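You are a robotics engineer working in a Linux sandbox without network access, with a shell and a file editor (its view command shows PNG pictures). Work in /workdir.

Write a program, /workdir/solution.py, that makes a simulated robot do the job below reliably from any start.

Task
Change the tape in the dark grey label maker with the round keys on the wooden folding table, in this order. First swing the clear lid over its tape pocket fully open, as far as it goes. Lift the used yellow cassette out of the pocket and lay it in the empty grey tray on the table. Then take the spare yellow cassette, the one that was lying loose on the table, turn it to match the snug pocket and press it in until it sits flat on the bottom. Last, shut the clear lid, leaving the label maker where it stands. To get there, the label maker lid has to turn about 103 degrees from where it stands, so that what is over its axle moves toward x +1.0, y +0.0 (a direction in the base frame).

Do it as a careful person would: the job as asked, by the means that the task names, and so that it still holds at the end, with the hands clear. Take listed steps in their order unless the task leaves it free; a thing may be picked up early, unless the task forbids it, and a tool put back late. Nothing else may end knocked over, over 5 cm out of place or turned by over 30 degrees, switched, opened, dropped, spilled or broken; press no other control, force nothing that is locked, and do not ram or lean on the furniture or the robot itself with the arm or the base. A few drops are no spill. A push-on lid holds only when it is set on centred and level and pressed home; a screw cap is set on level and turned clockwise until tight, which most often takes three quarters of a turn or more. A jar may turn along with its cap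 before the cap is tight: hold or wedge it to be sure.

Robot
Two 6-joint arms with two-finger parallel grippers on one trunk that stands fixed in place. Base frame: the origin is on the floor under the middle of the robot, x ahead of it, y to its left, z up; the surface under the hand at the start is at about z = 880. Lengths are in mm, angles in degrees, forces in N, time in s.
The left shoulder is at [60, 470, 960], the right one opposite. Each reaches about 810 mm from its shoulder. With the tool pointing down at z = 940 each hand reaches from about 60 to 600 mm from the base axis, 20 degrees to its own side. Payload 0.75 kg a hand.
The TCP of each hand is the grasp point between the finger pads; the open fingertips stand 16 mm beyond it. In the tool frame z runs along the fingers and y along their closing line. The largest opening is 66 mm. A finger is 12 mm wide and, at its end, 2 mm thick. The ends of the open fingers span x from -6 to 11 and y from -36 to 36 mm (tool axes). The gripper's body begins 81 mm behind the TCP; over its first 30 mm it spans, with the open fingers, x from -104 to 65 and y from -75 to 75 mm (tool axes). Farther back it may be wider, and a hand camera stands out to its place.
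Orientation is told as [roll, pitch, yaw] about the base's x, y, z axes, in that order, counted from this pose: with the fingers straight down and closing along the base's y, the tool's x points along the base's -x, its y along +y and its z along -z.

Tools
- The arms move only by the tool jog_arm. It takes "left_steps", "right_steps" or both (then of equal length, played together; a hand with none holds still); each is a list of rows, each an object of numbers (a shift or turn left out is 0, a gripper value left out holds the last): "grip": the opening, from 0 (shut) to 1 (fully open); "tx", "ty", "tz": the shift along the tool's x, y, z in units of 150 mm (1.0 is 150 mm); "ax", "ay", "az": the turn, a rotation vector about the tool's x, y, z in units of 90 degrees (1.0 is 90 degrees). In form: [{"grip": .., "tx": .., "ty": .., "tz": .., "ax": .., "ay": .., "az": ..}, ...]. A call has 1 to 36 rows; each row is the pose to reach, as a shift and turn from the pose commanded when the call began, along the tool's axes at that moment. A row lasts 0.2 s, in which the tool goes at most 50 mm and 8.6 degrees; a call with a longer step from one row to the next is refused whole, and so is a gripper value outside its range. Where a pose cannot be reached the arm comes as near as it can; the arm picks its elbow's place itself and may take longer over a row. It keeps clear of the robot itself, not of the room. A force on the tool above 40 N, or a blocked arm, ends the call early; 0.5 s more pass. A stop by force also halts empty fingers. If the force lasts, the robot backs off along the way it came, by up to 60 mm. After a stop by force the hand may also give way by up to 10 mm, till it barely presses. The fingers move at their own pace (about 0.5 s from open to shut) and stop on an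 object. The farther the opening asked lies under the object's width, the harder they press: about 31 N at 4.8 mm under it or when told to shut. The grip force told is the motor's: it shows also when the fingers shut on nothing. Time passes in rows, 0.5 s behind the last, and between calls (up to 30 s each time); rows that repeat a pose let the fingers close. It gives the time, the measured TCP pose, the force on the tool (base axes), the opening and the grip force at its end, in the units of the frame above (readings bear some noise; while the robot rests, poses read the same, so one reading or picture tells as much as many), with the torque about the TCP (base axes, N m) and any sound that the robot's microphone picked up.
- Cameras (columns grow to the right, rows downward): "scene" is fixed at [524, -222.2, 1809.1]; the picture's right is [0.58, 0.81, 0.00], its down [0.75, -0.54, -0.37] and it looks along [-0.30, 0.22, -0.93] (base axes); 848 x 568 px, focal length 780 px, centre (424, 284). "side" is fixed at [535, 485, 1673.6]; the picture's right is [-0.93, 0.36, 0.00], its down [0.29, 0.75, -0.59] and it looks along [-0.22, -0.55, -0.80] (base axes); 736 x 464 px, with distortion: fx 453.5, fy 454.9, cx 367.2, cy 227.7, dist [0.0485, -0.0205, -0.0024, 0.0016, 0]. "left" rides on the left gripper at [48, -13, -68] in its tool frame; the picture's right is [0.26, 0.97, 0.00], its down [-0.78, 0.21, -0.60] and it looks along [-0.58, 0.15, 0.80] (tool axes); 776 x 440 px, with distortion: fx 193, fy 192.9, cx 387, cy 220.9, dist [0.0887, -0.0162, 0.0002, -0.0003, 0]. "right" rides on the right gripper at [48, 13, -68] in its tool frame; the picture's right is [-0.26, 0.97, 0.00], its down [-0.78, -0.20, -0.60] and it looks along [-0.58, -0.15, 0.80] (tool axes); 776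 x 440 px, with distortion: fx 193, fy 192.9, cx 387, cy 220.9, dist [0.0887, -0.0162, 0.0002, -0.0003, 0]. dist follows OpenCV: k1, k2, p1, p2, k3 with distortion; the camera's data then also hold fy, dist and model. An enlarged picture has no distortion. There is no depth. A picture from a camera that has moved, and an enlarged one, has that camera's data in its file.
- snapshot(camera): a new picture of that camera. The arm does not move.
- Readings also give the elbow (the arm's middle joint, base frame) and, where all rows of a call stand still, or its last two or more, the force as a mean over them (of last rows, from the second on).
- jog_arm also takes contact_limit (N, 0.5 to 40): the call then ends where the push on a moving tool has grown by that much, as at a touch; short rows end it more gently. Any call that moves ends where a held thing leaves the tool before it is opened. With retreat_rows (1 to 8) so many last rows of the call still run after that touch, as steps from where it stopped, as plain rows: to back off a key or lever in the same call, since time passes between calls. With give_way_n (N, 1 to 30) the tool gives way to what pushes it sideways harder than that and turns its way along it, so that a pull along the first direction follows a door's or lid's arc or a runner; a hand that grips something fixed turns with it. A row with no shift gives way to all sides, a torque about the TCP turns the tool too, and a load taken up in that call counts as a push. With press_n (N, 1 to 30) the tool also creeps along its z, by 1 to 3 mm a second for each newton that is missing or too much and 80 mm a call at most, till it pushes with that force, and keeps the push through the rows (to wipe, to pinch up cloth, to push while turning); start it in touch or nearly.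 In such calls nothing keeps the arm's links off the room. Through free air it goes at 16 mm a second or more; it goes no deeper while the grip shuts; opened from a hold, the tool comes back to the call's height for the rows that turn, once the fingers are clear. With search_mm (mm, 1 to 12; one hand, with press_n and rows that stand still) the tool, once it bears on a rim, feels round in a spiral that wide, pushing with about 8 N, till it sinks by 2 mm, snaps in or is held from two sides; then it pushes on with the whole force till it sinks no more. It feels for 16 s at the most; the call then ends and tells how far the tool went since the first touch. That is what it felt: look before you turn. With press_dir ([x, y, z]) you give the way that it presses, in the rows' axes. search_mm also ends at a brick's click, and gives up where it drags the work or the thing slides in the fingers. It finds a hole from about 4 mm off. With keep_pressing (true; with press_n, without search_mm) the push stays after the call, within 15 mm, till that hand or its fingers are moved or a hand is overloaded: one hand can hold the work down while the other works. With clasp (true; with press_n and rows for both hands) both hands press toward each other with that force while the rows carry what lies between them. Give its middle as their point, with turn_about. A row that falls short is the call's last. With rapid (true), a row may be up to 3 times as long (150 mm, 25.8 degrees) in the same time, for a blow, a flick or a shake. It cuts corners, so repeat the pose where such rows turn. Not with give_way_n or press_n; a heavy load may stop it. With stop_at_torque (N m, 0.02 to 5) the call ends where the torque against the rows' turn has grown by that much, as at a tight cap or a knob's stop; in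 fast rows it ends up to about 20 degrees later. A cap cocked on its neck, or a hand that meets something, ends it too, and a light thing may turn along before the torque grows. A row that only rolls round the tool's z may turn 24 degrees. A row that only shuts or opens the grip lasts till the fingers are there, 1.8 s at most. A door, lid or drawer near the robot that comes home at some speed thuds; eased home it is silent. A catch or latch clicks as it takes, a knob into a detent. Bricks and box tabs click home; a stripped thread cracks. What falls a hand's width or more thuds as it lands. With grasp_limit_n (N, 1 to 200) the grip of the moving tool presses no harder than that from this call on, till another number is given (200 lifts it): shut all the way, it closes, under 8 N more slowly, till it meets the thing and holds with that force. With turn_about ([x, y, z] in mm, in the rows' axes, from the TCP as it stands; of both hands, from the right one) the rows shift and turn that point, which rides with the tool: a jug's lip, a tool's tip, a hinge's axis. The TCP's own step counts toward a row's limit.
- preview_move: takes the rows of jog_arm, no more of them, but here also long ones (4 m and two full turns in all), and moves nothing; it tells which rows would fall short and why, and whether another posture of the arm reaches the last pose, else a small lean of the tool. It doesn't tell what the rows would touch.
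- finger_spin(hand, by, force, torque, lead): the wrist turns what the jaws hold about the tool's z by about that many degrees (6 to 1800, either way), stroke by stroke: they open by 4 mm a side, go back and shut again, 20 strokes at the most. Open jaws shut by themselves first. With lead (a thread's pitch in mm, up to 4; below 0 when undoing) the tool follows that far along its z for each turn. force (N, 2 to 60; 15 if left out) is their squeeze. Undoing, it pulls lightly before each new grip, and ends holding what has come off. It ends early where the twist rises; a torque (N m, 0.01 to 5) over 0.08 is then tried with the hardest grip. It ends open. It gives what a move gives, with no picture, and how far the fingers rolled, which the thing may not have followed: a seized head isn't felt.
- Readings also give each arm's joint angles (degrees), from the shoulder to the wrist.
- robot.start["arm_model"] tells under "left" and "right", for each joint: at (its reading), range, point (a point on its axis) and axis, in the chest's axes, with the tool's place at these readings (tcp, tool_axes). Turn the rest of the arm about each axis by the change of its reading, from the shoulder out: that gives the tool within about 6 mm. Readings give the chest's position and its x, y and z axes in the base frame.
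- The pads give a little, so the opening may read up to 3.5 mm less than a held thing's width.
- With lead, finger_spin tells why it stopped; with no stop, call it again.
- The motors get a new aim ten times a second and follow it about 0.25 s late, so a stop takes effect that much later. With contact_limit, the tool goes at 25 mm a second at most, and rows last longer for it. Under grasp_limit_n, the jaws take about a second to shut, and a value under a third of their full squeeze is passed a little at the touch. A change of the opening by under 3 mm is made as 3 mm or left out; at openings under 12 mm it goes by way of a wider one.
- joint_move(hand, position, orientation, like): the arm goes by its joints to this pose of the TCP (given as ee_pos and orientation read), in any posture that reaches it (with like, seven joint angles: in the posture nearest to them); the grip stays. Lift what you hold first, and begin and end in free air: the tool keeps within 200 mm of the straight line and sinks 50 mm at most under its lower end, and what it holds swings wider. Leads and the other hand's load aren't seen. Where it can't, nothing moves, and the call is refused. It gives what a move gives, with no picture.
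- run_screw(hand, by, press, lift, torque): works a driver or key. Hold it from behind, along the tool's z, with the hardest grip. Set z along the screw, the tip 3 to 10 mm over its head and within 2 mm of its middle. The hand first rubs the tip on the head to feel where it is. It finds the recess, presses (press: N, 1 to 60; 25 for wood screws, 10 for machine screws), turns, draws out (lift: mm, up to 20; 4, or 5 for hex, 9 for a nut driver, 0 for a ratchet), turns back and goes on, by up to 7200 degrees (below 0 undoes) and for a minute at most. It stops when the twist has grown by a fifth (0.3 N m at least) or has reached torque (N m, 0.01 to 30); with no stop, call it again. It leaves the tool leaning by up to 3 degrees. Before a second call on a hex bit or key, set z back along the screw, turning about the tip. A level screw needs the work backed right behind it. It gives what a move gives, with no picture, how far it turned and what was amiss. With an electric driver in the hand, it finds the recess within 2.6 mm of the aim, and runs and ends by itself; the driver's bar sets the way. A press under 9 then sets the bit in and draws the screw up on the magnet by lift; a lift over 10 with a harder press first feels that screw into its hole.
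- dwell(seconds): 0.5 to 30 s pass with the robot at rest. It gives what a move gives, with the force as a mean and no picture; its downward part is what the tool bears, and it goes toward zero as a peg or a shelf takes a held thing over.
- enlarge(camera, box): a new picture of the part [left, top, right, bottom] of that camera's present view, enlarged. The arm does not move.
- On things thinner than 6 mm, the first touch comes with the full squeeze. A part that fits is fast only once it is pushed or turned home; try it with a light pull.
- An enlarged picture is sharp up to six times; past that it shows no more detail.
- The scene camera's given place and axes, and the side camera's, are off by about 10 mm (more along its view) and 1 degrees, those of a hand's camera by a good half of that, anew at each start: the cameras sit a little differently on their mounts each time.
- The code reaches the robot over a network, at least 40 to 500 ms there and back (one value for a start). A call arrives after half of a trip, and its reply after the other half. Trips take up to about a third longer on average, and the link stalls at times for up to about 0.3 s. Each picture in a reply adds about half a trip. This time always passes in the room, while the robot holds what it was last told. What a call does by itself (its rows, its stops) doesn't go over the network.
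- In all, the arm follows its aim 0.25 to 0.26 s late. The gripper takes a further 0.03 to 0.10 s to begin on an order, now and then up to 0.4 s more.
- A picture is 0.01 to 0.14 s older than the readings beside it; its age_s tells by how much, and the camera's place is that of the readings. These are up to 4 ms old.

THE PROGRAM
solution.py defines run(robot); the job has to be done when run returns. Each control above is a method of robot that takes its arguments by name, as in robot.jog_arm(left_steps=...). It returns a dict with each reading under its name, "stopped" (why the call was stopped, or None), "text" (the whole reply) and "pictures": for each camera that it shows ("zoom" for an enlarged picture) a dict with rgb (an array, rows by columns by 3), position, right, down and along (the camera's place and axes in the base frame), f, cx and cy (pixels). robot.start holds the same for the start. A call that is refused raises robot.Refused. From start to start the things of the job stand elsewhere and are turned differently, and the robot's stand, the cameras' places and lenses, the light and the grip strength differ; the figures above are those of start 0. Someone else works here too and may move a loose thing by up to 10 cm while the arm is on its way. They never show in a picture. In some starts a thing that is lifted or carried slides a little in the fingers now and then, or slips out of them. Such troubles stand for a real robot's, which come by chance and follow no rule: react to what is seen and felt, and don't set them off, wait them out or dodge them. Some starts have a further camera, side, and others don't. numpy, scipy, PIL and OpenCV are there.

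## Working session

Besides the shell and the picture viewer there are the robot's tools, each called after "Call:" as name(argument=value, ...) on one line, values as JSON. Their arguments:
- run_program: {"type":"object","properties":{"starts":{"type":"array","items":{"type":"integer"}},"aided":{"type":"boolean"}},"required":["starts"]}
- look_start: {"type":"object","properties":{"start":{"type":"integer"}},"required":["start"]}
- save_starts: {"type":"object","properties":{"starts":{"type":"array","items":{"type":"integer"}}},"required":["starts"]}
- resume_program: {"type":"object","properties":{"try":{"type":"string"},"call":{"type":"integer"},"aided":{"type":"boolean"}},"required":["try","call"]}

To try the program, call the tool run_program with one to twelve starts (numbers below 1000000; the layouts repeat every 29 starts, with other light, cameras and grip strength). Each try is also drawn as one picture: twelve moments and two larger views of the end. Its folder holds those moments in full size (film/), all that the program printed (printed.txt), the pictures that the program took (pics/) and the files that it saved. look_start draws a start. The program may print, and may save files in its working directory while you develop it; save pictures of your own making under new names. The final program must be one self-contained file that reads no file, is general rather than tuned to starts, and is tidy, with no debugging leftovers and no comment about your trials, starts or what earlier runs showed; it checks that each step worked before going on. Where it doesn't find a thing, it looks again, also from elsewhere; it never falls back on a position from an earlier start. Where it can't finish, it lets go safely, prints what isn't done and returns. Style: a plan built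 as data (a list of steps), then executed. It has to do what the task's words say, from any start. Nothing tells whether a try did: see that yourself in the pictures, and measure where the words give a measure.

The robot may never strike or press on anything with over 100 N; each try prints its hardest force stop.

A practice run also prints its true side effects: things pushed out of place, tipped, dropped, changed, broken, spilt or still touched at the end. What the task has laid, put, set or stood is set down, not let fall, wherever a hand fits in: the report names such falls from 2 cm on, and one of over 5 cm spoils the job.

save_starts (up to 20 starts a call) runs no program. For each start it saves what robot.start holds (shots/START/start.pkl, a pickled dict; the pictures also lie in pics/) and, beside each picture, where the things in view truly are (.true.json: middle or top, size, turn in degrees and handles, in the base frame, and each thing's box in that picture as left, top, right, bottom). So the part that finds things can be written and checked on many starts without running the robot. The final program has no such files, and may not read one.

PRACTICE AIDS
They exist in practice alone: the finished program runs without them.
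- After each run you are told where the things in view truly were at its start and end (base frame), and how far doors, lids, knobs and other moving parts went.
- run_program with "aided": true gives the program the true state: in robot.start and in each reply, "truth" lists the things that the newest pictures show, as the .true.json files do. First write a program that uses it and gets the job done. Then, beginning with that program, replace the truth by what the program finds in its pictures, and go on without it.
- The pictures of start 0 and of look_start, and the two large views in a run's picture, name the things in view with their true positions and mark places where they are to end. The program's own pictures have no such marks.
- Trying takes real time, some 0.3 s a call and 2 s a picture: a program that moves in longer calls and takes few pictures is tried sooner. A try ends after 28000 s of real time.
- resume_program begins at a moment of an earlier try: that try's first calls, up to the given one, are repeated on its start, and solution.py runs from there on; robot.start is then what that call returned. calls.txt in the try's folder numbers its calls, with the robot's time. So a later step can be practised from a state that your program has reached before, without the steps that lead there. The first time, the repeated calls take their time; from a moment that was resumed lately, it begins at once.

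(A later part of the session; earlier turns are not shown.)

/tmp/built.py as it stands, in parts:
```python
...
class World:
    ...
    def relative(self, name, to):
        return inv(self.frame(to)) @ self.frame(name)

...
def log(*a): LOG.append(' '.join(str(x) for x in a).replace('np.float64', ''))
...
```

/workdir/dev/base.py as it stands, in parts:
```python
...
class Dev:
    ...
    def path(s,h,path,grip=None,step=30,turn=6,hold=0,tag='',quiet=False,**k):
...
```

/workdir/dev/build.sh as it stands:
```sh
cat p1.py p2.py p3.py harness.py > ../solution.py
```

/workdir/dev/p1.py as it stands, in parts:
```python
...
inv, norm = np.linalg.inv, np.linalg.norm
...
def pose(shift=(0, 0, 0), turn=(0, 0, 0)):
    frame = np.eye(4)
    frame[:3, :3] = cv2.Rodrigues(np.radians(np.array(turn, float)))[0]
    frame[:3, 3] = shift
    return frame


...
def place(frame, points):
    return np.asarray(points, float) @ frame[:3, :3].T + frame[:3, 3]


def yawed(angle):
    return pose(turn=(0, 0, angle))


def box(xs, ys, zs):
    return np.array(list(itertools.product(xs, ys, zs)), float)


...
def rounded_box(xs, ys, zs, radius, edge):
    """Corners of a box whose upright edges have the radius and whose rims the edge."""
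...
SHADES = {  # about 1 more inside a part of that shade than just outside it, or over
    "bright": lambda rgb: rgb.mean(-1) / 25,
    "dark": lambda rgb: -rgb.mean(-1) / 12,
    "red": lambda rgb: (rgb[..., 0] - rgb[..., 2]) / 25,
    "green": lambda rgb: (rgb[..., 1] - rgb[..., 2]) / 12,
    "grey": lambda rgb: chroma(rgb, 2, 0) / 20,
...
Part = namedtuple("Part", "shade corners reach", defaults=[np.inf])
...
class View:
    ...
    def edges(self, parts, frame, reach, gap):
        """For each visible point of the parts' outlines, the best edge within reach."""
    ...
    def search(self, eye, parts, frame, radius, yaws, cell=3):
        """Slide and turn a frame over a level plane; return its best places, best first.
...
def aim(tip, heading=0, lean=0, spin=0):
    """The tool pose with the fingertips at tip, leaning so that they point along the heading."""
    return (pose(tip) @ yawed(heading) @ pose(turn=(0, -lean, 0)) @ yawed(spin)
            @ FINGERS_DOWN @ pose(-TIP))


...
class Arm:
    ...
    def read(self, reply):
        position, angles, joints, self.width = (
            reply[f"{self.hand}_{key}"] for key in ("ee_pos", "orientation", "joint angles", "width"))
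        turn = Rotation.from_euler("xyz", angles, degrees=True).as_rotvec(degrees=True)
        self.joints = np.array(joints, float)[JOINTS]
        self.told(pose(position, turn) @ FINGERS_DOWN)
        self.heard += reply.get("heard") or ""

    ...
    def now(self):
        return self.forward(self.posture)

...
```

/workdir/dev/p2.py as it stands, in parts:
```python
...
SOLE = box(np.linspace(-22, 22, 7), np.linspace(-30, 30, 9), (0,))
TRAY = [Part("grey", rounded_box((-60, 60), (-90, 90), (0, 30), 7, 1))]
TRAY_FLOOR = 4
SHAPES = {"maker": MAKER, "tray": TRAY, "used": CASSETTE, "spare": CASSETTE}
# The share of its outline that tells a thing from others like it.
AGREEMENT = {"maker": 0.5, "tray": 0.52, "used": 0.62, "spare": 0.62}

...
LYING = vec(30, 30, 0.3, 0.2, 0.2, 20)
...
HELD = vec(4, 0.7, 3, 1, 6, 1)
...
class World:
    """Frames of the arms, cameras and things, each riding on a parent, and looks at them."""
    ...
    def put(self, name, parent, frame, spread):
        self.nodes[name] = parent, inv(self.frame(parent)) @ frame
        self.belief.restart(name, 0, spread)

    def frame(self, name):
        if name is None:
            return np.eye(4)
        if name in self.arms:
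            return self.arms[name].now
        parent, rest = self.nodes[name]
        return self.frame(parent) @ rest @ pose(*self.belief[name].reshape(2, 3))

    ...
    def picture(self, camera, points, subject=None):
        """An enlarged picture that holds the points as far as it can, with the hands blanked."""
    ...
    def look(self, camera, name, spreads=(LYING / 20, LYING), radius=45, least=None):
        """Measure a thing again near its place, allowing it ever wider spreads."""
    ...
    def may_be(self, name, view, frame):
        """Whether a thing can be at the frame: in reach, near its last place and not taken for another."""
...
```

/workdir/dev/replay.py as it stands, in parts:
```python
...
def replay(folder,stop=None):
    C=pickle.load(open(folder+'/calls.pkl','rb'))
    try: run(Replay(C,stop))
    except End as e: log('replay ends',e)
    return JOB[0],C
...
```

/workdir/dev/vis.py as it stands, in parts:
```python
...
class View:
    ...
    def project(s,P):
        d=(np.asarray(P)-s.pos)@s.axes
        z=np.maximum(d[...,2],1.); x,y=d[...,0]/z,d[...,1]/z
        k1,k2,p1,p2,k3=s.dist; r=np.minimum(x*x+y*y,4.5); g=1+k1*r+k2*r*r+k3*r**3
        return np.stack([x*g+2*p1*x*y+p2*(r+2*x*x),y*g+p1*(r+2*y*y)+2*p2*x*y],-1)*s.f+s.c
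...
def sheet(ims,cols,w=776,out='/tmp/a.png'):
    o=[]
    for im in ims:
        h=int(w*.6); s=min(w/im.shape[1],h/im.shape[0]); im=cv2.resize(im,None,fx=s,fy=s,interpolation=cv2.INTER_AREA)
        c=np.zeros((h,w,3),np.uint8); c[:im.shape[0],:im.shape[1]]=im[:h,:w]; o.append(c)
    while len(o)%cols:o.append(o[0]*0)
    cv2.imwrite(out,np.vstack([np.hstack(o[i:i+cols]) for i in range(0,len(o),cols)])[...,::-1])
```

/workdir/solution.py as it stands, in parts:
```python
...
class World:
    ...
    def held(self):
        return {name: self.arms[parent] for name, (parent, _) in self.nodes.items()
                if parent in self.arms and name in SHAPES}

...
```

```bash
cd /workdir/dev && cmp ../solution.py final_v5.py && cmp ../runs/032_start550093/solution.py ../solution.py && echo "solution.py is final_v5"; for s in 638319 702504 550093; do echo $s; awk '{printf "%s:%s ", $1, substr($4,1,1) (($4=="joint_move")?"M":"")}' ../runs/032_start$s/calls.txt | fold -w 220; echo; ls ../runs/032_start$s/pics | grep -c zoom.png; done; cat ../runs/032_start638319/pics/020_zoom.json | head -c 500
```

```text
solution.py is final_v5
638319
1:jM 2:jM 3:jM 4:j 5:e 6:j 7:e 8:jM 9:j 10:e 11:j 12:e 13:e 14:e 15:e 16:e 17:e 18:e 19:e 20:j 21:jM 22:e 23:j 24:e 25:j 26:j 27:j 28:j 29:j 30:j 31:j 32:jM 33:e 34:j 35:e 36:j 37:j 38:j 39:j 40:j 41:j 42:j 43:j 44:j 45:
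j 46:j 47:j 48:j 49:j 50:j 51:j 52:j 53:j 54:j 55:j 56:jM 57:j 58:j 59:j 60:j 61:jM 62:e 63:e 64:e 65:e 66:e 67:e 68:e 69:j 70:jM 71:e 72:e 73:j 74:e 75:e 76:j 77:j 78:j 79:j 80:j 81:j 82:j 83:j 84:e 85:j 86:e 87:e 88:e 
89:j 90:e 91:j 92:j 93:j 94:j 95:jM 96:e 97:e 98:j 99:jM 100:e 101:e 102:j 103:e 104:e 105:j 106:jM 107:e 108:e 109:e 110:e 111:e 112:e 113:e 114:e 115:jM 116:e 117:j 118:e 119:j 120:j 121:j 122:j 123:e 124:j 125:e 126:e
 127:j 128:e 129:j 130:j 131:j 132:j 133:jM 134:e 135:e 136:e 137:e 138:jM 139:e 140:j 141:e 142:j 143:j 144:j 145:j 146:j 147:e 148:j 149:e 150:e 151:j 152:e 153:j 154:j 155:j 156:j 157:jM 158:e 159:e 160:j 161:jM 162:e
 163:j 164:e 165:e 166:j 167:j 168:j 169:j 170:j 171:e 172:e 173:j 174:jM 175:e 176:jM 177:e 178:j 179:j 180:e 181:j 182:j 183:j 184:j 185:jM 186:e 187:e 188:e 189:e 190:e 191:e 192:e 193:e 
79
702504
1:jM 2:jM 3:jM 4:j 5:e 6:j 7:e 8:jM 9:j 10:e 11:j 12:e 13:e 14:e 15:e 16:e 17:e 18:e 19:e 20:j 21:jM 22:e 23:j 24:e 25:j 26:j 27:j 28:j 29:jM 30:e 31:j 32:e 33:j 34:j 35:j 36:j 37:j 38:j 39:j 40:j 41:j 42:j 43:j 44:j 45:
j 46:j 47:j 48:j 49:j 50:j 51:j 52:j 53:j 54:jM 55:j 56:j 57:j 58:j 59:jM 60:e 61:e 62:e 63:e 64:e 65:e 66:e 67:j 68:jM 69:e 70:e 71:j 72:e 73:e 74:j 75:j 76:j 77:j 78:j 79:j 80:j 81:j 82:e 83:j 84:e 85:e 86:j 87:e 88:j 
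89:j 90:j 91:j 92:jM 93:e 94:e 95:j 96:jM 97:e 98:e 99:j 100:e 101:e 102:j 103:j 104:j 105:j 106:j 107:j 108:j 109:e 110:j 111:e 112:e 113:j 114:j 115:e 116:j 117:j 118:j 119:j 120:jM 121:e 122:e 123:e 124:e 125:jM 126:e
 127:j 128:e 129:j 130:j 131:j 132:j 133:j 134:e 135:j 136:e 137:e 138:j 139:e 140:j 141:j 142:j 143:j 144:jM 145:e 146:e 147:j 148:jM 149:e 150:j 151:e 152:e 153:j 154:j 155:j 156:j 157:j 158:e 159:e 160:j 161:jM 162:e 
163:e 164:jM 165:e 166:j 167:e 168:e 169:j 170:j 171:j 172:j 173:e 174:e 175:j 176:jM 177:e 178:jM 179:e 180:j 181:j 182:e 183:j 184:j 185:j 186:j 187:jM 188:e 189:e 190:e 191:e 192:e 193:e 
73
550093
1:jM 2:jM 3:jM 4:j 5:e 6:j 7:e 8:jM 9:j 10:e 11:j 12:e 13:e 14:e 15:e 16:e 17:e 18:e 19:e 20:e 21:e 22:e 23:j 24:jM 25:e 26:j 27:e 28:j 29:j 30:j 31:j 32:jM 33:e 34:j 35:e 36:j 37:j 38:j 39:j 40:j 41:j 42:j 43:j 44:j 45:
j 46:j 47:j 48:j 49:j 50:j 51:j 52:j 53:j 54:j 55:jM 56:j 57:j 58:j 59:j 60:jM 61:e 62:e 63:e 64:e 65:e 66:e 67:e 68:e 69:e 70:e 71:e 72:e 73:e 74:e 75:e 76:j 77:jM 78:e 79:e 80:j 81:e 82:e 83:j 84:j 85:j 86:j 87:j 88:j 
89:j 90:e 91:j 92:e 93:e 94:j 95:j 96:e 97:j 98:j 99:j 100:j 101:jM 102:e 103:e 104:e 105:e 106:e 107:e 108:j 109:jM 110:e 111:e 112:j 113:e 114:e 115:j 116:j 117:j 118:j 119:j 120:j 121:e 122:j 123:e 124:e 125:e 126:e 1
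27:e 128:e 129:j 130:e 131:j 132:j 133:j 134:j 135:j 136:jM 137:e 138:e 139:e 140:e 141:e 142:e 143:e 144:e 145:e 146:jM 147:e 148:j 149:e 150:j 151:j 152:j 153:j 154:e 155:j 156:e 157:e 158:j 159:e 160:j 161:j 162:j 163
:j 164:jM 165:e 166:e 167:j 168:jM 169:e 170:j 171:e 172:e 173:j 174:j 175:j 176:j 177:e 178:e 179:j 180:jM 181:e 182:jM 183:e 184:j 185:j 186:e 187:j 188:j 189:j 190:j 191:j 192:jM 193:e 194:e 195:e 196:e 197:e 198:e 19
9:e 200:e 201:e 202:e 203:e 204:e 205:e 206:e 207:e 208:e 
100
{"position": [387.3, 86.2, 2218.5], "right": [-0.754, 0.6569, 0.0], "down": [0.6516, 0.7479, -0.1267], "along": [-0.0833, -0.0956, -0.9919], "f": 3887.7, "cx": 47.8, "cy": -722.5, "age_s": 0.041}
```

View /workdir/runs/032_start550093/film.png

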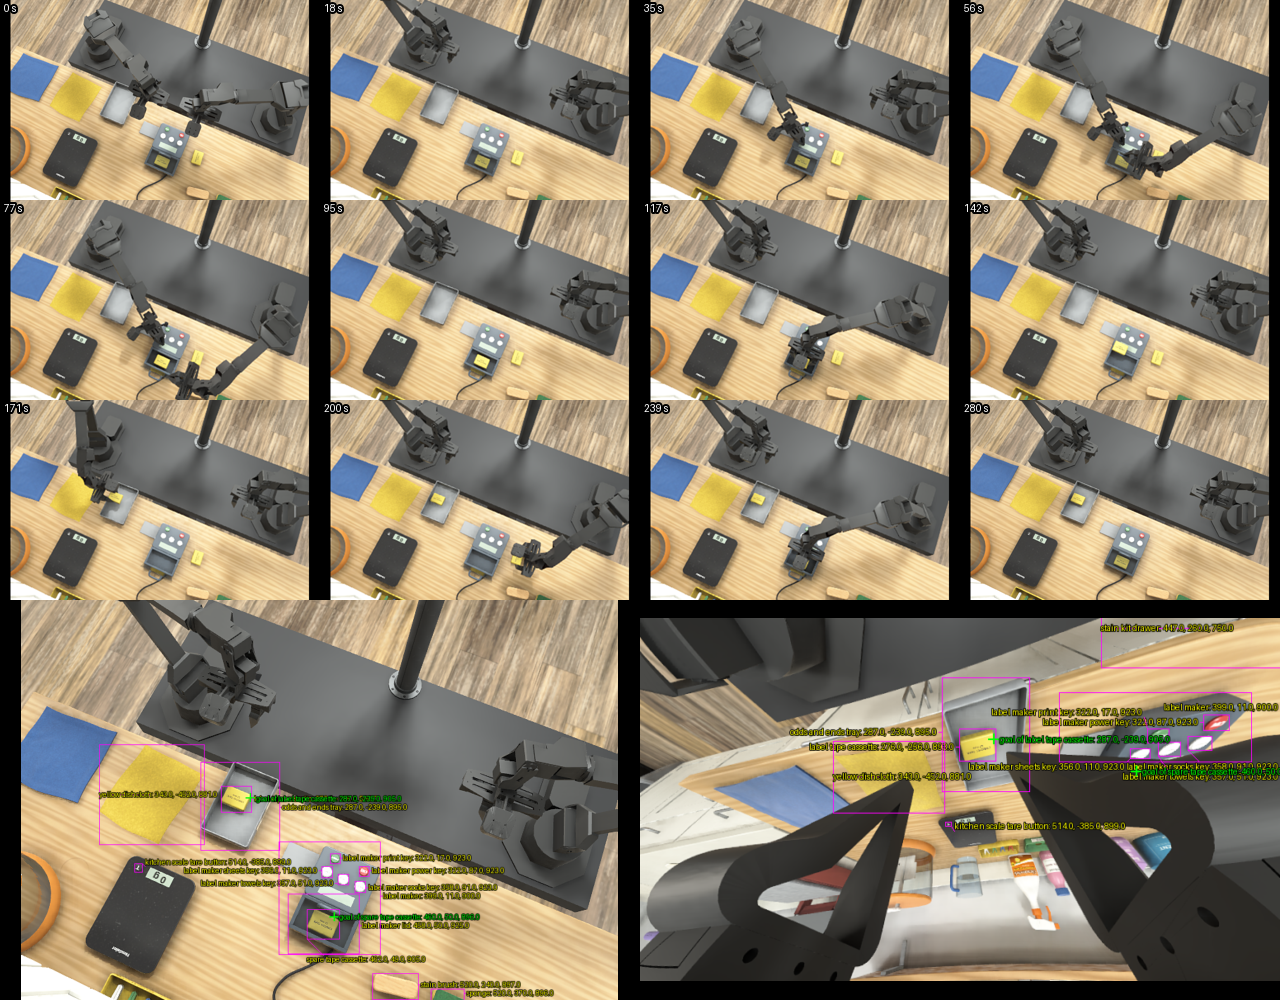

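```bash
cd /workdir/dev && cat > vc.py <<'E'
import sys,glob,cv2,numpy as np
from PIL import Image
from vis import sheet
ims=[]
for item in sys.argv[3:]:
    run,calls=item.split(':'); d=f'../runs/{run}'
    order=[l.split()[0] for l in open(d+'/calls.txt') if 'enlarge' in l]
    pics=sorted(glob.glob(d+'/pics/*_zoom.png'))
    for c in calls.split(','):
        im=np.array(Image.open(pics[order.index(c)]).convert('RGB')); cv2.putText(im,f'{run[9:]} {c}',(5,25),0,.9,(255,0,0),2); ims.append(im)
sheet(ims,int(sys.argv[1]),int(sys.argv[2]))
E
python vc.py 4 400 032_start638319:97,101,104,108 032_start702504:152,159,168,174 032_start550093:69,124,125,138
```

```text
(no output)
```

View /tmp/a.png

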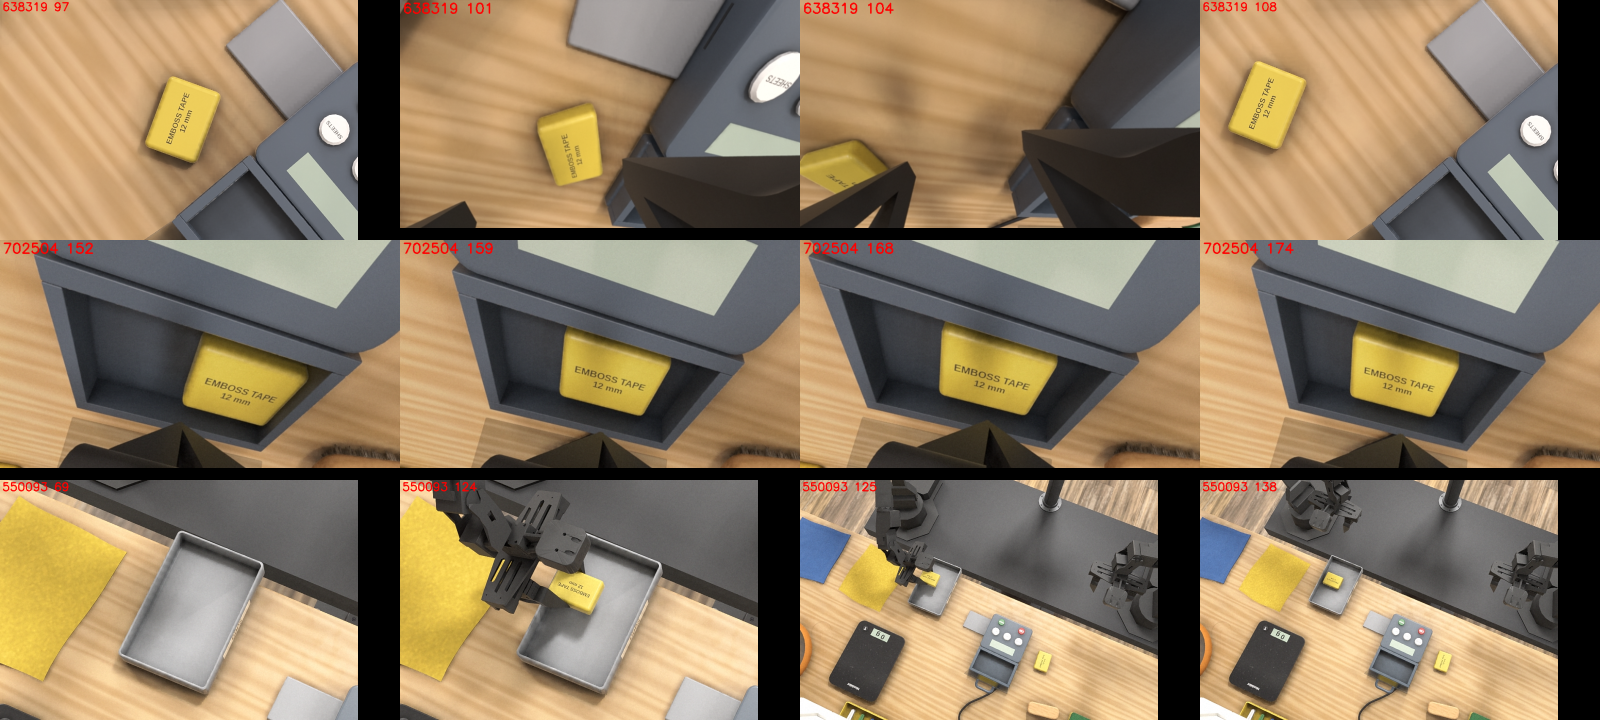

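```bash
cd /workdir/dev && sh build.sh
```

```text
(no output)
```

Call:
run_program(starts=[550093], aided=true)

```text
start 550093: the program ran to its end; ended at 288 s after 214 calls; force stops 0; side effects: none; picture: runs/033_start550093/film.png
truly, at the start (base frame, mm): label maker lid middle [458.0, 50.0, 925.0], turned to -0.0 degrees (shut 0.0, open 105.0); label tape cassette middle [460.0, 50.0, 905.0], turned -90.0 degrees; odds and ends tray middle [291.0, -240.0, 895.0], turned -179.0 degrees; spare tape cassette middle [380.0, 187.0, 889.0], turned -177.0 degrees; label maker tape bay top [460.0, 50.0, 896.0], turned -90.0 degrees; label maker power key middle [322.0, 85.0, 923.0], slid to -0.0 (shut 0.0, open 4.0); label maker socks key middle [357.0, 90.0, 923.0], slid to -0.0 (shut 0.0, open 4.0); label maker towels key middle [357.0, 50.0, 923.0], slid to -0.0 (shut 0.0, open 4.0); label maker print key middle [322.0, 15.0, 923.0], slid to -0.0 (shut 0.0, open 4.0); label maker sheets key middle [357.0, 10.0, 923.0], slid to -0.0 (shut 0.0, open 4.0); label maker middle [400.0, 10.0, 900.0], turned -90.0 degrees; stain brush middle [520.0, 240.0, 897.0], turned -80.0 degrees; sock drawer middle [447.0, -180.0, 750.0], slid to -0.0 (shut 0.0, open 336.0); label maker cord middle [610.0, 62.0, 890.0]; sponge middle [520.0, 370.0, 896.0]; stain kit drawer middle [447.0, 260.0, 750.0], slid to 0.0 (shut 0.0, open 336.0)
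truly, at the end (base frame, mm): label maker lid middle [457.0, 51.0, 925.0], turned to -0.0 degrees (shut 0.0, open 105.0); label tape cassette middle [279.0, -257.0, 893.0], turned -89.0 degrees; odds and ends tray middle [288.0, -241.0, 895.0], turned -179.0 degrees; spare tape cassette middle [460.0, 50.0, 905.0], turned -91.0 degrees; label maker tape bay top [460.0, 51.0, 896.0], turned -90.0 degrees; label maker power key middle [322.0, 86.0, 923.0], slid to -0.0 (shut 0.0, open 4.0); label maker socks key middle [357.0, 91.0, 923.0], slid to -0.0 (shut 0.0, open 4.0); yellow dishcloth middle [343.0, -452.0, 881.0], its own corners [[249.0, -358.0, 881.0], [236.0, -526.0, 881.0], [432.0, -542.0, 883.0], [446.0, -375.0, 881.0]], 100% lying open; label maker towels key middle [357.0, 51.0, 923.0], slid to -0.0 (shut 0.0, open 4.0); label maker print key middle [322.0, 16.0, 923.0], slid to -0.0 (shut 0.0, open 4.0); label maker sheets key middle [357.0, 11.0, 923.0], slid to -0.0 (shut 0.0, open 4.0); label maker middle [400.0, 11.0, 900.0], turned -90.0 degrees; stain brush middle [520.0, 240.0, 897.0], turned -80.0 degrees; kitchen scale tare button middle [514.0, -385.0, 899.0], slid to -0.0 (shut 0.0, open 2.0); sponge middle [520.0, 370.0, 896.0]; stain kit drawer middle [447.0, 260.0, 750.0], slid to 0.0 (shut 0.0, open 336.0)
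truly, parts that move: label maker lid turns from 0 (shut) to 105 (open) degrees: -0 at the start, -0 to 105 on the way, -0 at the end; label maker power key slides from 0 (shut) to 4 (open) mm: -0 at the start, -0 to -0 on the way, -0 at the end; label maker socks key slides from 0 (shut) to 4 (open) mm: -0 at the start, -0 to -0 on the way, -0 at the end; label maker towels key slides from 0 (shut) to 4 (open) mm: -0 at the start, -0 to -0 on the way, -0 at the end; label maker print key slides from 0 (shut) to 4 (open) mm: -0 at the start, -0 to -0 on the way, -0 at the end; label maker sheets key slides from 0 (shut) to 4 (open) mm: -0 at the start, -0 to -0 on the way, -0 at the end; sock drawer slides from 0 (shut) to 336 (open) mm: -0 at the start, -0 to -0 on the way, -0 at the end; stain kit drawer slides from 0 (shut) to 336 (open) mm: 0 at the start, 0 to 0 on the way, 0 at the end
The tape is changed and the lid is shut.
```

```bash
cd /workdir/dev && cp final_v5.py ../solution.py; grep "obs .* tray\|plan" ../runs/033_start550093/log.txt | cut -c1-110 | head -42; cat ov.py; cat replay.py; ls ../shots | wc -l
```

```text
16   obs scene tray NO 0.41 [ 336. -249.  880.] -90.0 t0.0 
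17   obs scene tray NO 0.13 [ 360. -276.  880.] 0.0 t0.0 
19   obs side tray OK 0.72 [ 289.4 -248.8  880.3] -89.5 t0.1 
62   obs scene tray NO 0.44,0.44,0.44,0.26,0.22,0.17,0.12 [ 289.9 -249.3  878.1] -89.5 t0.1 
62   obs scene tray NO 0.44,0.44,0.25,0.26,0.22,0.18,0.12 [ 289.9 -249.3  878.1] -89.5 t0.1 
64   obs scene tray NO 0.41 [ 303.  -231.   878.1] -90.0 t0.0 
65   obs scene tray NO 0.16 [ 327.  -258.   878.1] -0.0 t0.0 
66   obs side tray OK 0.73 [ 289.5 -251.5  878.4] -89.4 t0.1 
68   obs scene tray NO 0.21,0.44,0.44,0.25,0.22,0.16,0.13 [ 289.5 -251.5  878.4] -89.4 t0.1 
68   obs scene tray NO 0.44,0.44,0.25,0.26,0.22,0.16,0.13 [ 289.5 -251.5  878.4] -89.4 t0.1 
70   obs scene tray NO 0.42 [ 303.  -231.   878.4] -90.0 t0.0 
71   obs scene tray NO 0.16 [ 327.  -258.   878.4] -0.0 t0.0 
72   obs side tray OK 0.72 [ 289.4 -252.3  878.5] -89.3 t0.1 
  plan left cost 0.2 head 0 lean 27 spin 0 maker [-50. -30.  40.] 0
101   obs scene tray NO 0.44,0.44,0.44,0.29,0.23,0.17,0.14 [ 289.2 -251.9  879.8] -89.3 t0.1 
101   obs scene tray NO 0.44,0.44,0.25,0.29,0.23,0.18,0.13 [ 289.2 -251.9  879.8] -89.3 t0.1 
103   obs scene tray NO 0.41 [ 303.  -234.   879.8] -90.0 t0.0 
104   obs scene tray NO 0.16 [ 327.  -261.   879.8] -0.0 t0.0 
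105   obs side tray OK 0.73 [ 289.2 -252.2  879.9] -89.2 t0.1 
  plan right cost 1.9 head 90 lean 31 spin 0 tray [0. 0. 4.] 90
124   obs right tray NO 0.23,0.63,0.64,0.63,0.59,0.63,0.42 [ 289.2 -252.3  879.7] -89.2 t0.1 
124   obs right tray NO 0.30,0.63,0.63,0.63,0.40,0.63,0.41 [ 289.2 -252.3  879.7] -89.2 t0.1 
125   obs scene tray NO 0.38,0.38,0.38,0.14,0.08,0.14,0.00 [ 289.2 -252.3  879.7] -89.2 t0.1 
125   obs scene tray NO 0.39,0.38,0.39,0.13,0.08,0.14,0.00 [ 289.2 -252.3  879.7] -89.2 t0.1 
127   obs scene tray NO 0.36 [ 303.  -234.   879.7] -90.0 t0.0 
128   obs side tray OK 0.67,0.67,0.20,0.67,0.45,0.36,0.38 [ 289.2 -252.4  879.7] -89.2 t0.1 
139   obs scene tray NO 0.43,0.42,0.43,0.26,0.22,0.15,0.15 [ 289.2 -252.4  879.7] -89.2 t0.1 
139   obs scene tray NO 0.43,0.43,0.25,0.26,0.21,0.17,0.14 [ 289.2 -252.4  879.7] -89.2 t0.1 
141   obs scene tray NO 0.42 [ 300.  -237.   879.7] -90.0 t0.0 
142   obs scene tray NO 0.16 [ 327.  -261.   879.7] -0.0 t0.0 
143   obs side tray OK 0.72 [ 286.9 -253.5  879.7] -89.1 t0.1 
  plan left cost 2.0 head 0 lean 27 spin 0 maker [ 0.  0. 16.] 0
203   obs scene tray NO 0.44,0.44,0.44,0.44,0.44,0.44,0.15 [ 294.4 -245.3  880.1] -88.8 t0.1 
203   obs scene tray NO 0.44,0.44,0.25,0.26,0.23,0.21,0.17 [ 294.4 -245.3  880.1] -88.8 t0.1 
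205   obs scene tray NO 0.41 [ 300.  -237.   880.1] -90.0 t0.0 
206   obs scene tray NO 0.11 [ 324.  -264.   880.1] -0.0 t0.0 
207   obs side tray OK 0.72 [ 294.4 -245.3  880.1] -88.8 t0.2 
209   obs scene tray NO 0.44,0.44,0.44,0.44,0.44,0.44,0.19 [ 294.3 -245.3  880.1] -88.8 t0.2 
209   obs scene tray NO 0.44,0.44,0.44,0.26,0.23,0.23,0.18 [ 294.3 -245.3  880.1] -88.8 t0.2 
211   obs scene tray NO 0.41 [ 300.  -237.   880.1] -90.0 t0.0 
212   obs scene tray NO 0.11 [ 324.  -264.   880.1] 0.0 t0.0 
213   obs side tray OK 0.71 [ 294.3 -245.3  880.1] -88.8 t0.2 
# overlay the fits tried at one call of a replayed run: ov.py folder call
import replay as R, sys, cv2, numpy as np, io, contextlib
from vis import sheet
n=int(sys.argv[2]); ims=[]
W=R.World; al=W.align
def draw(w,view,name,parts,im,col):
    F=w.relative(name,view.camera+' camera')
    for _,c,_ in parts:
        s=R.in_front(R.place(F,c))
        if len(s)>3: cv2.polylines(im,[cv2.convexHull(np.int32(view.project(s)))],True,col,1)
def align(w,view,name,parts,names,prior,reaches,gap):
    here=len(R.REC.calls)-1==n
    if here:
        im=np.nan_to_num(view.rgb).astype(np.uint8).copy(); draw(w,view,name,parts,im,(0,0,255))
    r=al(w,view,name,parts,names,prior,reaches,gap)
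    if here:
        draw(w,view,name,parts,im,(255,0,0)); cv2.putText(im,f'{r[0]:.2f} s{w.belief.surprise(names,prior):.1f}',(5,25),0,.9,(255,0,0),2); ims.append(im)
        print(round(r[0],2), w.belief[view.camera] if view.camera in w.arms else '', w.belief[name])
    return r
W.align=align
R.replay(sys.argv[1],n+1)
sheet(ims[:6],3,620)
import sys,pickle
src=''.join(open(f).read() for f in('p1.py','p2.py','p3.py','harness.py')); open('/tmp/built.py','w').write(src)
REPLAY=True
exec(compile(src,'/tmp/built.py','exec'))
class End(BaseException): pass
class Replay:
    class Refused(Exception): pass
    def __init__(s,C,stop=None): s.C=C; s.i=0; s.start=C[0][2]; s.stop=stop or len(C)
    def __getattr__(s,name):
        def call(**k):
            s.i+=1
            if s.i>=s.stop or s.C[s.i][0]!=name: raise End(f'{s.i} {name}')
            r=s.C[s.i][2]
            if isinstance(r,str): raise s.Refused(r)
            return r
        return call
def replay(folder,stop=None):
    C=pickle.load(open(folder+'/calls.pkl','rb'))
    try: run(Replay(C,stop))
    except End as e: log('replay ends',e)
    return JOB[0],C
if __name__=='__main__':
    replay(sys.argv[1]); print('\n'.join(LOG))
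29
```

```bash
cd /workdir/dev; cat > tedge.py <<'E'
# tedge.py folder:call ... shows the tray's edge points after the fit at that call
import replay as R, sys, cv2, numpy as np
from vis import sheet
ims=[]; W=R.World; al=W.align; want=[None]
def align(w,view,name,parts,names,prior,reaches,gap):
    r=al(w,view,name,parts,names,prior,reaches,gap)
    if len(R.REC.calls)-1==want[0] and name=='tray':
        want[0]=None
        F=w.relative(name,view.camera+' camera'); e=view.edges(parts,F,1.5,gap)
        im=np.nan_to_num(view.rgb).astype(np.uint8).copy()
        for p,q,f in zip(view.project(R.place(F,e.points)),e.pixels,e.found): cv2.circle(im,tuple(np.int32(p)),2,(0,200,0) if f else (255,0,0),-1)
        cv2.putText(im,f'{r[0]:.2f}',(5,25),0,.9,(255,0,0),2); ims.append(im)
        g=np.nan_to_num(R.SHADES['grey'](view.rgb)); ims.append(np.uint8(np.dstack([np.clip(g*50+200,0,255)]*3)))
    return r
W.align=align
for a in sys.argv[1:]:
    f,n=a.split(':'); want[0]=int(n); R.replay('../runs/'+f,int(n)+1)
sheet(ims,2,760)
E
python tedge.py 033_start550093:62 033_start550093:124 2>&1 | tail -3
```

```text
(no output)
```

View /tmp/a.png

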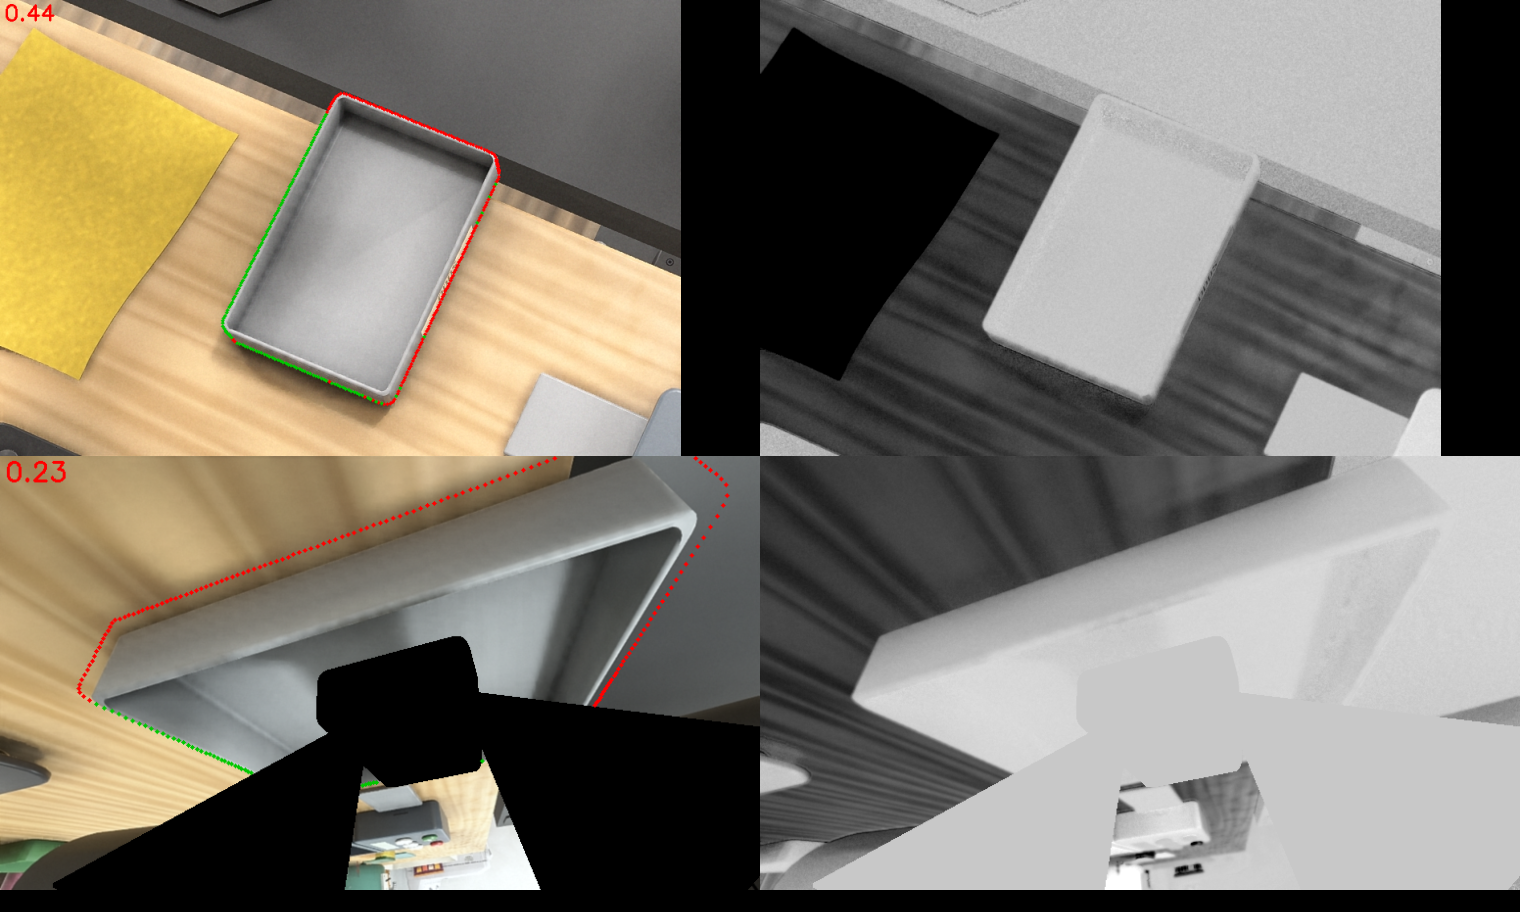

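```bash
cd /workdir/dev && cat > tcollect.py <<'E'
# collect tray pictures of harness runs -> /tmp/trays.pkl
import glob,re,pickle,os,numpy as np
out=[]
for f in sorted(glob.glob('../runs/0[123]*/log.txt')):
    d=os.path.dirname(f)
    if int(d.split('/')[2][:3])<14 or not os.path.exists(d+'/calls.pkl'): continue
    C=pickle.load(open(d+'/calls.pkl','rb')); seen={}
    T=[t for t in C[0][2].get('truth') or [] if t['name']=='odds and ends tray']
    if not T: continue
    for l in open(f):
        m=re.match(r'(\d+) +obs (\w+) tray (OK|NO) (\S+) \[([^\]]*)\] (\S+)',l)
        if not m: continue
        n,cam=int(m[1]),m[2]; at=[float(x) for x in m[5].split()]
        if np.hypot(at[0]-T[0]['centre'][0],at[1]-T[0]['centre'][1])>25 or ',' not in m[4] and m[3]=='NO': continue
        seen.setdefault(cam,[]).append((n,at,float(m[6])))
    start={k:v for k,v in C[0][2].items() if k!='pictures'}
    start['pictures']={c:{**p,'rgb':np.zeros(p['rgb'].shape[:2]+(0,))} for c,p in C[0][2]['pictures'].items()}
    for cam,S in seen.items():
        for n,at,yaw in ({S[min(1,len(S)-1)][0]:S[min(1,len(S)-1)],S[-1][0]:S[-1]}.values() if cam=='scene' else S[:1]):
            prev=next(r for _,_,r in C[n::-1] if not isinstance(r,str) and 'left_ee_pos' in r and 'left_joint angles' in r)
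            out.append(dict(run=d[8:],n=n,cam=cam,at=at,yaw=yaw,truth=T[0],start=start,pic=C[n][2]['pictures']['zoom'],prev={k:v for k,v in prev.items() if k not in('pictures','truth')}))
pickle.dump(out,open('/tmp/trays.pkl','wb'))
import collections; print(collections.Counter(o['cam'] for o in out))
E
python tcollect.py; cat > ttray.py <<'E'
import sys,pickle,numpy as np,multiprocessing as mp,cv2
cv2.setNumThreads(1)
exec(open('p1.py').read()+open('p2.py').read())
D=pickle.load(open('/tmp/trays.pkl','rb'))
class Fake:
    def __init__(s,o): s.o=o; s.start=o['start']
    def enlarge(s,**k): return {'pictures':{'zoom':s.o['pic']}}
SH=[]
_al=World.align
def al(*a):
    r=_al(*a); SH.append(r[0]); return r
World.align=al
def setup(o):
    w=World(Fake(o))
    for a in w.arms.values(): a.read(o['prev'])
    w.put('tray','table',pose((*o['at'][:2],880))@yawed(o['yaw']),LYING/5)
    if o['cam'] in w.arms:
        a=w.arms[o['cam']]; w.put('used',a.hand,a.now@inv(aim((0,0,5),0,30,0)),HELD)
    return w
def one(job):
    i,extra=job; o=D[i]; TRAY[1:]=extra(*[]) if callable(extra) else extra
    w=setup(o); SH.clear(); w.look(o['cam'],'tray',(LYING/20,),least=0.99)
    return max(SH)
def report(tag,extra,idx,pool):
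    S=np.array(pool.map(one,[(i,extra) for i in idx])); cams=np.array([D[i]['cam'] for i in idx])
    print(tag,*[f"| {c} {np.percentile(S[m],[0,5,25,50]).round(2)}" for c,m in (('scene',cams=='scene'),('side',cams=='side'),('hand',(cams=='left')|(cams=='right'))) if m.any()],flush=True); return S
if __name__=='__main__':
    idx=range(len(D))
    with mp.Pool() as pool:
        report('outer only',[],idx,pool)
        for t in (2,3,4):
            report(f'rim {t}',[Part('dark',rounded_box((t-60,60-t),(t-90,90-t),(29.5,29.5),7-t,0),3)],idx,pool)
E
nproc; OMP_NUM_THREADS=1 OPENBLAS_NUM_THREADS=1 timeout 570 python ttray.py 2>&1 | tail
```

```text
Counter({'scene': 110, 'right': 46, 'left': 3, 'side': 3})
2
outer only | scene [0.5  0.61 0.76 0.95] | side [0.46 0.48 0.59 0.72] | hand [0.46 0.54 0.67 0.78]
rim 2 | scene [0.53 0.62 0.76 0.83] | side [0.64 0.65 0.7  0.76] | hand [0.41 0.57 0.66 0.73]
rim 3 | scene [0.7  0.79 0.85 0.96] | side [0.53 0.55 0.63 0.73] | hand [0.58 0.61 0.7  0.75]
rim 4 | scene [0.4  0.48 0.55 0.63] | side [0.32 0.34 0.38 0.44] | hand [0.31 0.44 0.55 0.62]
```

```bash
cd /workdir/dev; cat > ttray2.py <<'E'
from ttray import *
if __name__=='__main__':
    idx=[i for i,o in enumerate(D) if o['cam']!='scene' or i%2==0 or '550093' in o['run']]
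    with mp.Pool() as pool:
        for t,z,reach in ((3,30,3),(2.6,30,3),(2.6,29.5,3),(3,29,3),(2.6,30,5),(2.6,30,np.inf)):
            S=report(f'rim {t} z {z} reach {reach}',[Part('dark',rounded_box((t-60,60-t),(t-90,90-t),(z,z),7-t,0),reach)],idx,pool)
            print('    550093',[(D[i]['cam'],round(s,2)) for i,s in zip(idx,S.tolist()) if '550093' in D[i]['run']])
E
OMP_NUM_THREADS=1 OPENBLAS_NUM_THREADS=1 timeout 575 python ttray2.py 2>&1 | tail -14
```

```text
rim 3 z 30 reach 3 | scene [0.7  0.79 0.84 0.96] | side [0.56 0.57 0.63 0.71] | hand [0.56 0.58 0.69 0.77]
    550093 [('side', 0.73), ('scene', 0.7), ('scene', 0.7), ('right', 0.59)]
rim 2.6 z 30 reach 3 | scene [0.63 0.79 0.84 0.94] | side [0.57 0.58 0.64 0.71] | hand [0.42 0.56 0.72 0.77]
    550093 [('side', 0.71), ('scene', 0.71), ('scene', 0.63), ('right', 0.58)]
rim 2.6 z 29.5 reach 3 | scene [0.64 0.79 0.86 0.94] | side [0.61 0.63 0.71 0.81] | hand [0.56 0.61 0.71 0.78]
    550093 [('side', 0.81), ('scene', 0.7), ('scene', 0.64), ('right', 0.62)]
rim 3 z 29 reach 3 | scene [0.7  0.77 0.84 0.94] | side [0.48 0.51 0.61 0.75] | hand [0.36 0.61 0.65 0.71]
    550093 [('side', 0.83), ('scene', 0.71), ('scene', 0.7), ('right', 0.64)]
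rim 2.6 z 30 reach 5 | scene [0.7  0.79 0.84 0.94] | side [0.56 0.58 0.64 0.71] | hand [0.38 0.62 0.72 0.77]
    550093 [('side', 0.71), ('scene', 0.71), ('scene', 0.7), ('right', 0.58)]
rim 2.6 z 30 reach inf | scene [0.7  0.79 0.84 0.94] | side [0.56 0.58 0.64 0.71] | hand [0.37 0.5  0.71 0.77]
    550093 [('side', 0.71), ('scene', 0.71), ('scene', 0.7), ('right', 0.39)]
```

```bash
cd /workdir/dev && cmp ../solution.py final_v5.py && echo "solution.py = final_v5"; python - <<'E'
s=open('p2.py').read()
old='TRAY = [Part("grey", rounded_box((-60, 60), (-90, 90), (0, 30), 7, 1))]\n'
new='''TRAY = [
    Part("grey", rounded_box((-60, 60), (-90, 90), (0, 30), 7, 1)),
    Part("dark", box((-57.2, 57.2), (-87.2, 87.2), (29.5,)), reach=3),
]
'''
assert old in s or new in s
open('p2.py','w').write(s.replace(old,new))
E
cat > tfind.py <<'E'
# rank of the true tray among the search's guesses, with and without the rim, on recorded surveys
import sys,glob,os,re,pickle,numpy as np,multiprocessing as mp,cv2
cv2.setNumThreads(1)
exec(open('p1.py').read()+open('p2.py').read())
FULL=list(TRAY)
def one(d):
    C=pickle.load(open(d+'/calls.pkl','rb'))
    T={t['name']:t for t in C[0][2].get('truth') or []}
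    if 'odds and ends tray' not in T: return None
    n=next(i for i,(k,a,r) in enumerate(C) if k=='enlarge' and a['camera']=='scene')
    class F:
        start=C[0][2]
        def enlarge(s,**k): return C[n][2]
    w=World(F()); prev=next(r for _,_,r in C[n::-1] if not isinstance(r,str) and 'left_joint angles' in r)
    for a in w.arms.values(): a.read(prev)
    w.put('maker','table',pose((*T['label maker tape bay']['top'][:2],880)),LYING)
    view=w.picture('scene',box((100,600),(-500,500),(880,))); out=[]
    for parts in (FULL[:1],FULL):
        G=view.search(w.frame('scene camera'),parts,pose((420,0,880)),520,np.arange(-90,90,6))
        ok=[norm(g[:2,3]-T['odds and ends tray']['centre'][:2])<45 for g in G]
        keep=[o for g,o in zip(G,ok) if w.may_be('tray',view,g)]
        out.append((ok.index(True) if True in ok else -1, keep.index(True) if True in keep else -1))
    return d[8:],out
if __name__=='__main__':
    ds={}
    for f in sorted(glob.glob('../runs/0[123]*/calls.pkl')):
        d=os.path.dirname(f)
        if int(d[8:11])>=14: ds[d.split('start')[1]]=d
    with mp.Pool() as p: R=[r for r in p.map(one,list(ds.values())) if r]
    print(len(R)); [print(*r) for r in R if r[1]!=[(0,0),(0,0)]]
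E
OMP_NUM_THREADS=1 OPENBLAS_NUM_THREADS=1 timeout 575 python tfind.py 2>&1 | tail -30
```

```text
solution.py = final_v5
36
027_start13 [(0, 0), (1, 0)]
```

```bash
cd /workdir/dev && cat > thand.py <<'E'
# error of (held cassette relative to tray) before/after the hand's look at the tray; each run replayed with its own code
import sys,glob,os,re,pickle,numpy as np,multiprocessing as mp,cv2,io,contextlib
cv2.setNumThreads(1)
class End(BaseException): pass
class Replay:
    class Refused(Exception): pass
    def __init__(s,C): s.C=C; s.i=0; s.start=C[0][2]
    def __getattr__(s,name):
        def call(**k):
            s.i+=1
            if s.i>=len(s.C) or s.C[s.i][0]!=name: raise End('diverged')
            r=s.C[s.i][2]
            if isinstance(r,str): raise s.Refused(r)
            return r
        return call
def one(d):
    G={'REPLAY':True}; exec(open(d+'/solution.py').read(),G)
    if 'reach' not in G['Part']._fields: return None
    C=pickle.load(open(d+'/calls.pkl','rb')); rob=Replay(C); W=G['World']; look=W.look; out=[]
    def err(w):
        T=G['REC'].T; t=np.array(T['label tape cassette']['centre'])-T['odds and ends tray']['centre']
        return (G['place'](w.frame('used'),(0,0,9))-G['place'](w.frame('tray'),(0,0,15))-t).round().astype(int).tolist()
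    def hook(w,camera,name,*a,**k):
        if name!='tray' or camera not in w.arms or 'used' not in w.held(): return look(w,camera,name,*a,**k)
        i,mean,cov,j=rob.i,w.belief.mean.copy(),w.belief.cov.copy(),w.arms[camera].joints
        out.append(('before',err(w)))
        for extra in ([],[G['Part']('dark',G['box']((-57.2,57.2),(-87.2,87.2),(29.5,)),3)]):
            G['TRAY'][1:]=extra; rob.i=i; w.belief.mean=mean.copy(); w.belief.cov=cov.copy(); w.arms[camera].joints=j
            look(w,camera,name,least=0.45); line=G['LOG'][-1].split()
            out.append((line[4],max(line[5].split(',')),err(w)))
        raise End('ok')
    W.look=hook
    try:
        with contextlib.redirect_stdout(io.StringIO()): G['run'](rob)
    except End as e: return d[8:],out or str(e)
if __name__=='__main__':
    ds=[os.path.dirname(f) for f in sorted(glob.glob('../runs/0[23]*/calls.pkl')) if int(f[8:11]) in (20,22,23,24,26,27,30,31,33)]
    with mp.Pool() as p:
        for r in p.imap(one,ds):
            if r: print(r[0],*r[1] if not isinstance(r[1],str) else [r[1]],flush=True)
E
OMP_NUM_THREADS=1 OPENBLAS_NUM_THREADS=1 timeout 575 python thand.py 2>&1 | tr -d "'" | cut -c1-150 | tail -30
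```

```text
022_start25 (before, [0, 0, 2]) (OK, 1.00, [-1, 0, 0]) (OK, 0.86, [-1, 0, 0])
022_start27 (before, [0, 3, 2]) (OK, 0.84, [-1, 0, 2]) (OK, 0.92, [-1, 0, 2])
023_start16 (before, [-1, -1, 1]) (OK, 0.93, [0, 0, 1]) (OK, 0.83, [0, 0, 0])
023_start9 (before, [2, 1, 0]) (OK, 1.00, [0, 2, 0]) (OK, 0.98, [0, 1, 0])
024_start18 (before, [-1, -1, 6]) (OK, 0.72, [0, 0, 6]) (OK, 0.78, [0, 0, 6])
024_start29 (before, [-1, 0, -1]) (OK, 0.66, [1, 0, 0]) (OK, 0.72, [1, 0, 0])
026_start13 (before, [-1, 0, -1]) (OK, 0.73, [-1, 0, 0]) (OK, 0.80, [0, 0, -1])
026_start26 (before, [0, 0, 1]) (OK, 0.90, [1, -1, -1]) (OK, 0.89, [2, -1, -1])
026_start29 (before, [0, 1, 2]) (OK, 0.61, [0, 1, 1]) (OK, 0.72, [0, 0, 1])
026_start9 (before, [1, 0, 1]) (OK, 0.78, [-1, 0, 1]) (OK, 0.74, [-1, 0, 1])
027_start13 (before, [0, 1, 1]) (OK, 0.73, [0, 0, 1]) (OK, 0.80, [1, 0, 0])
027_start29 (before, [1, 0, 1]) (OK, 0.62, [0, -1, 1]) (OK, 0.74, [1, -1, 1])
027_start6 (before, [2, 2, 1]) (OK, 0.48, [1, 0, 0]) (OK, 0.64, [2, 0, 0])
030_start13528 (before, [0, 2, 2]) (OK, 0.70, [-7, -2, 4]) (OK, 0.63, [-4, -1, 3])
030_start3586 (before, [2, -1, 1]) (OK, 1.00, [1, 0, 0]) (OK, 1.00, [1, -1, 0])
031_start13528 (before, [1, 2, 2]) (OK, 0.70, [-7, -3, 4]) (OK, 0.63, [-4, -2, 3])
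031_start15 (before, [2, 1, 3]) (OK, 0.69, [-7, -2, 4]) (OK, 0.60, [-4, -2, 3])
031_start74 (before, [0, -1, -1]) (OK, 1.00, [0, 0, 0]) (OK, 0.94, [0, 0, 0])
033_start550093 (before, [11, 18, 3]) (OK, 0.64, [-4, -1, 0]) (OK, 0.69, [1, 0, 0])
```

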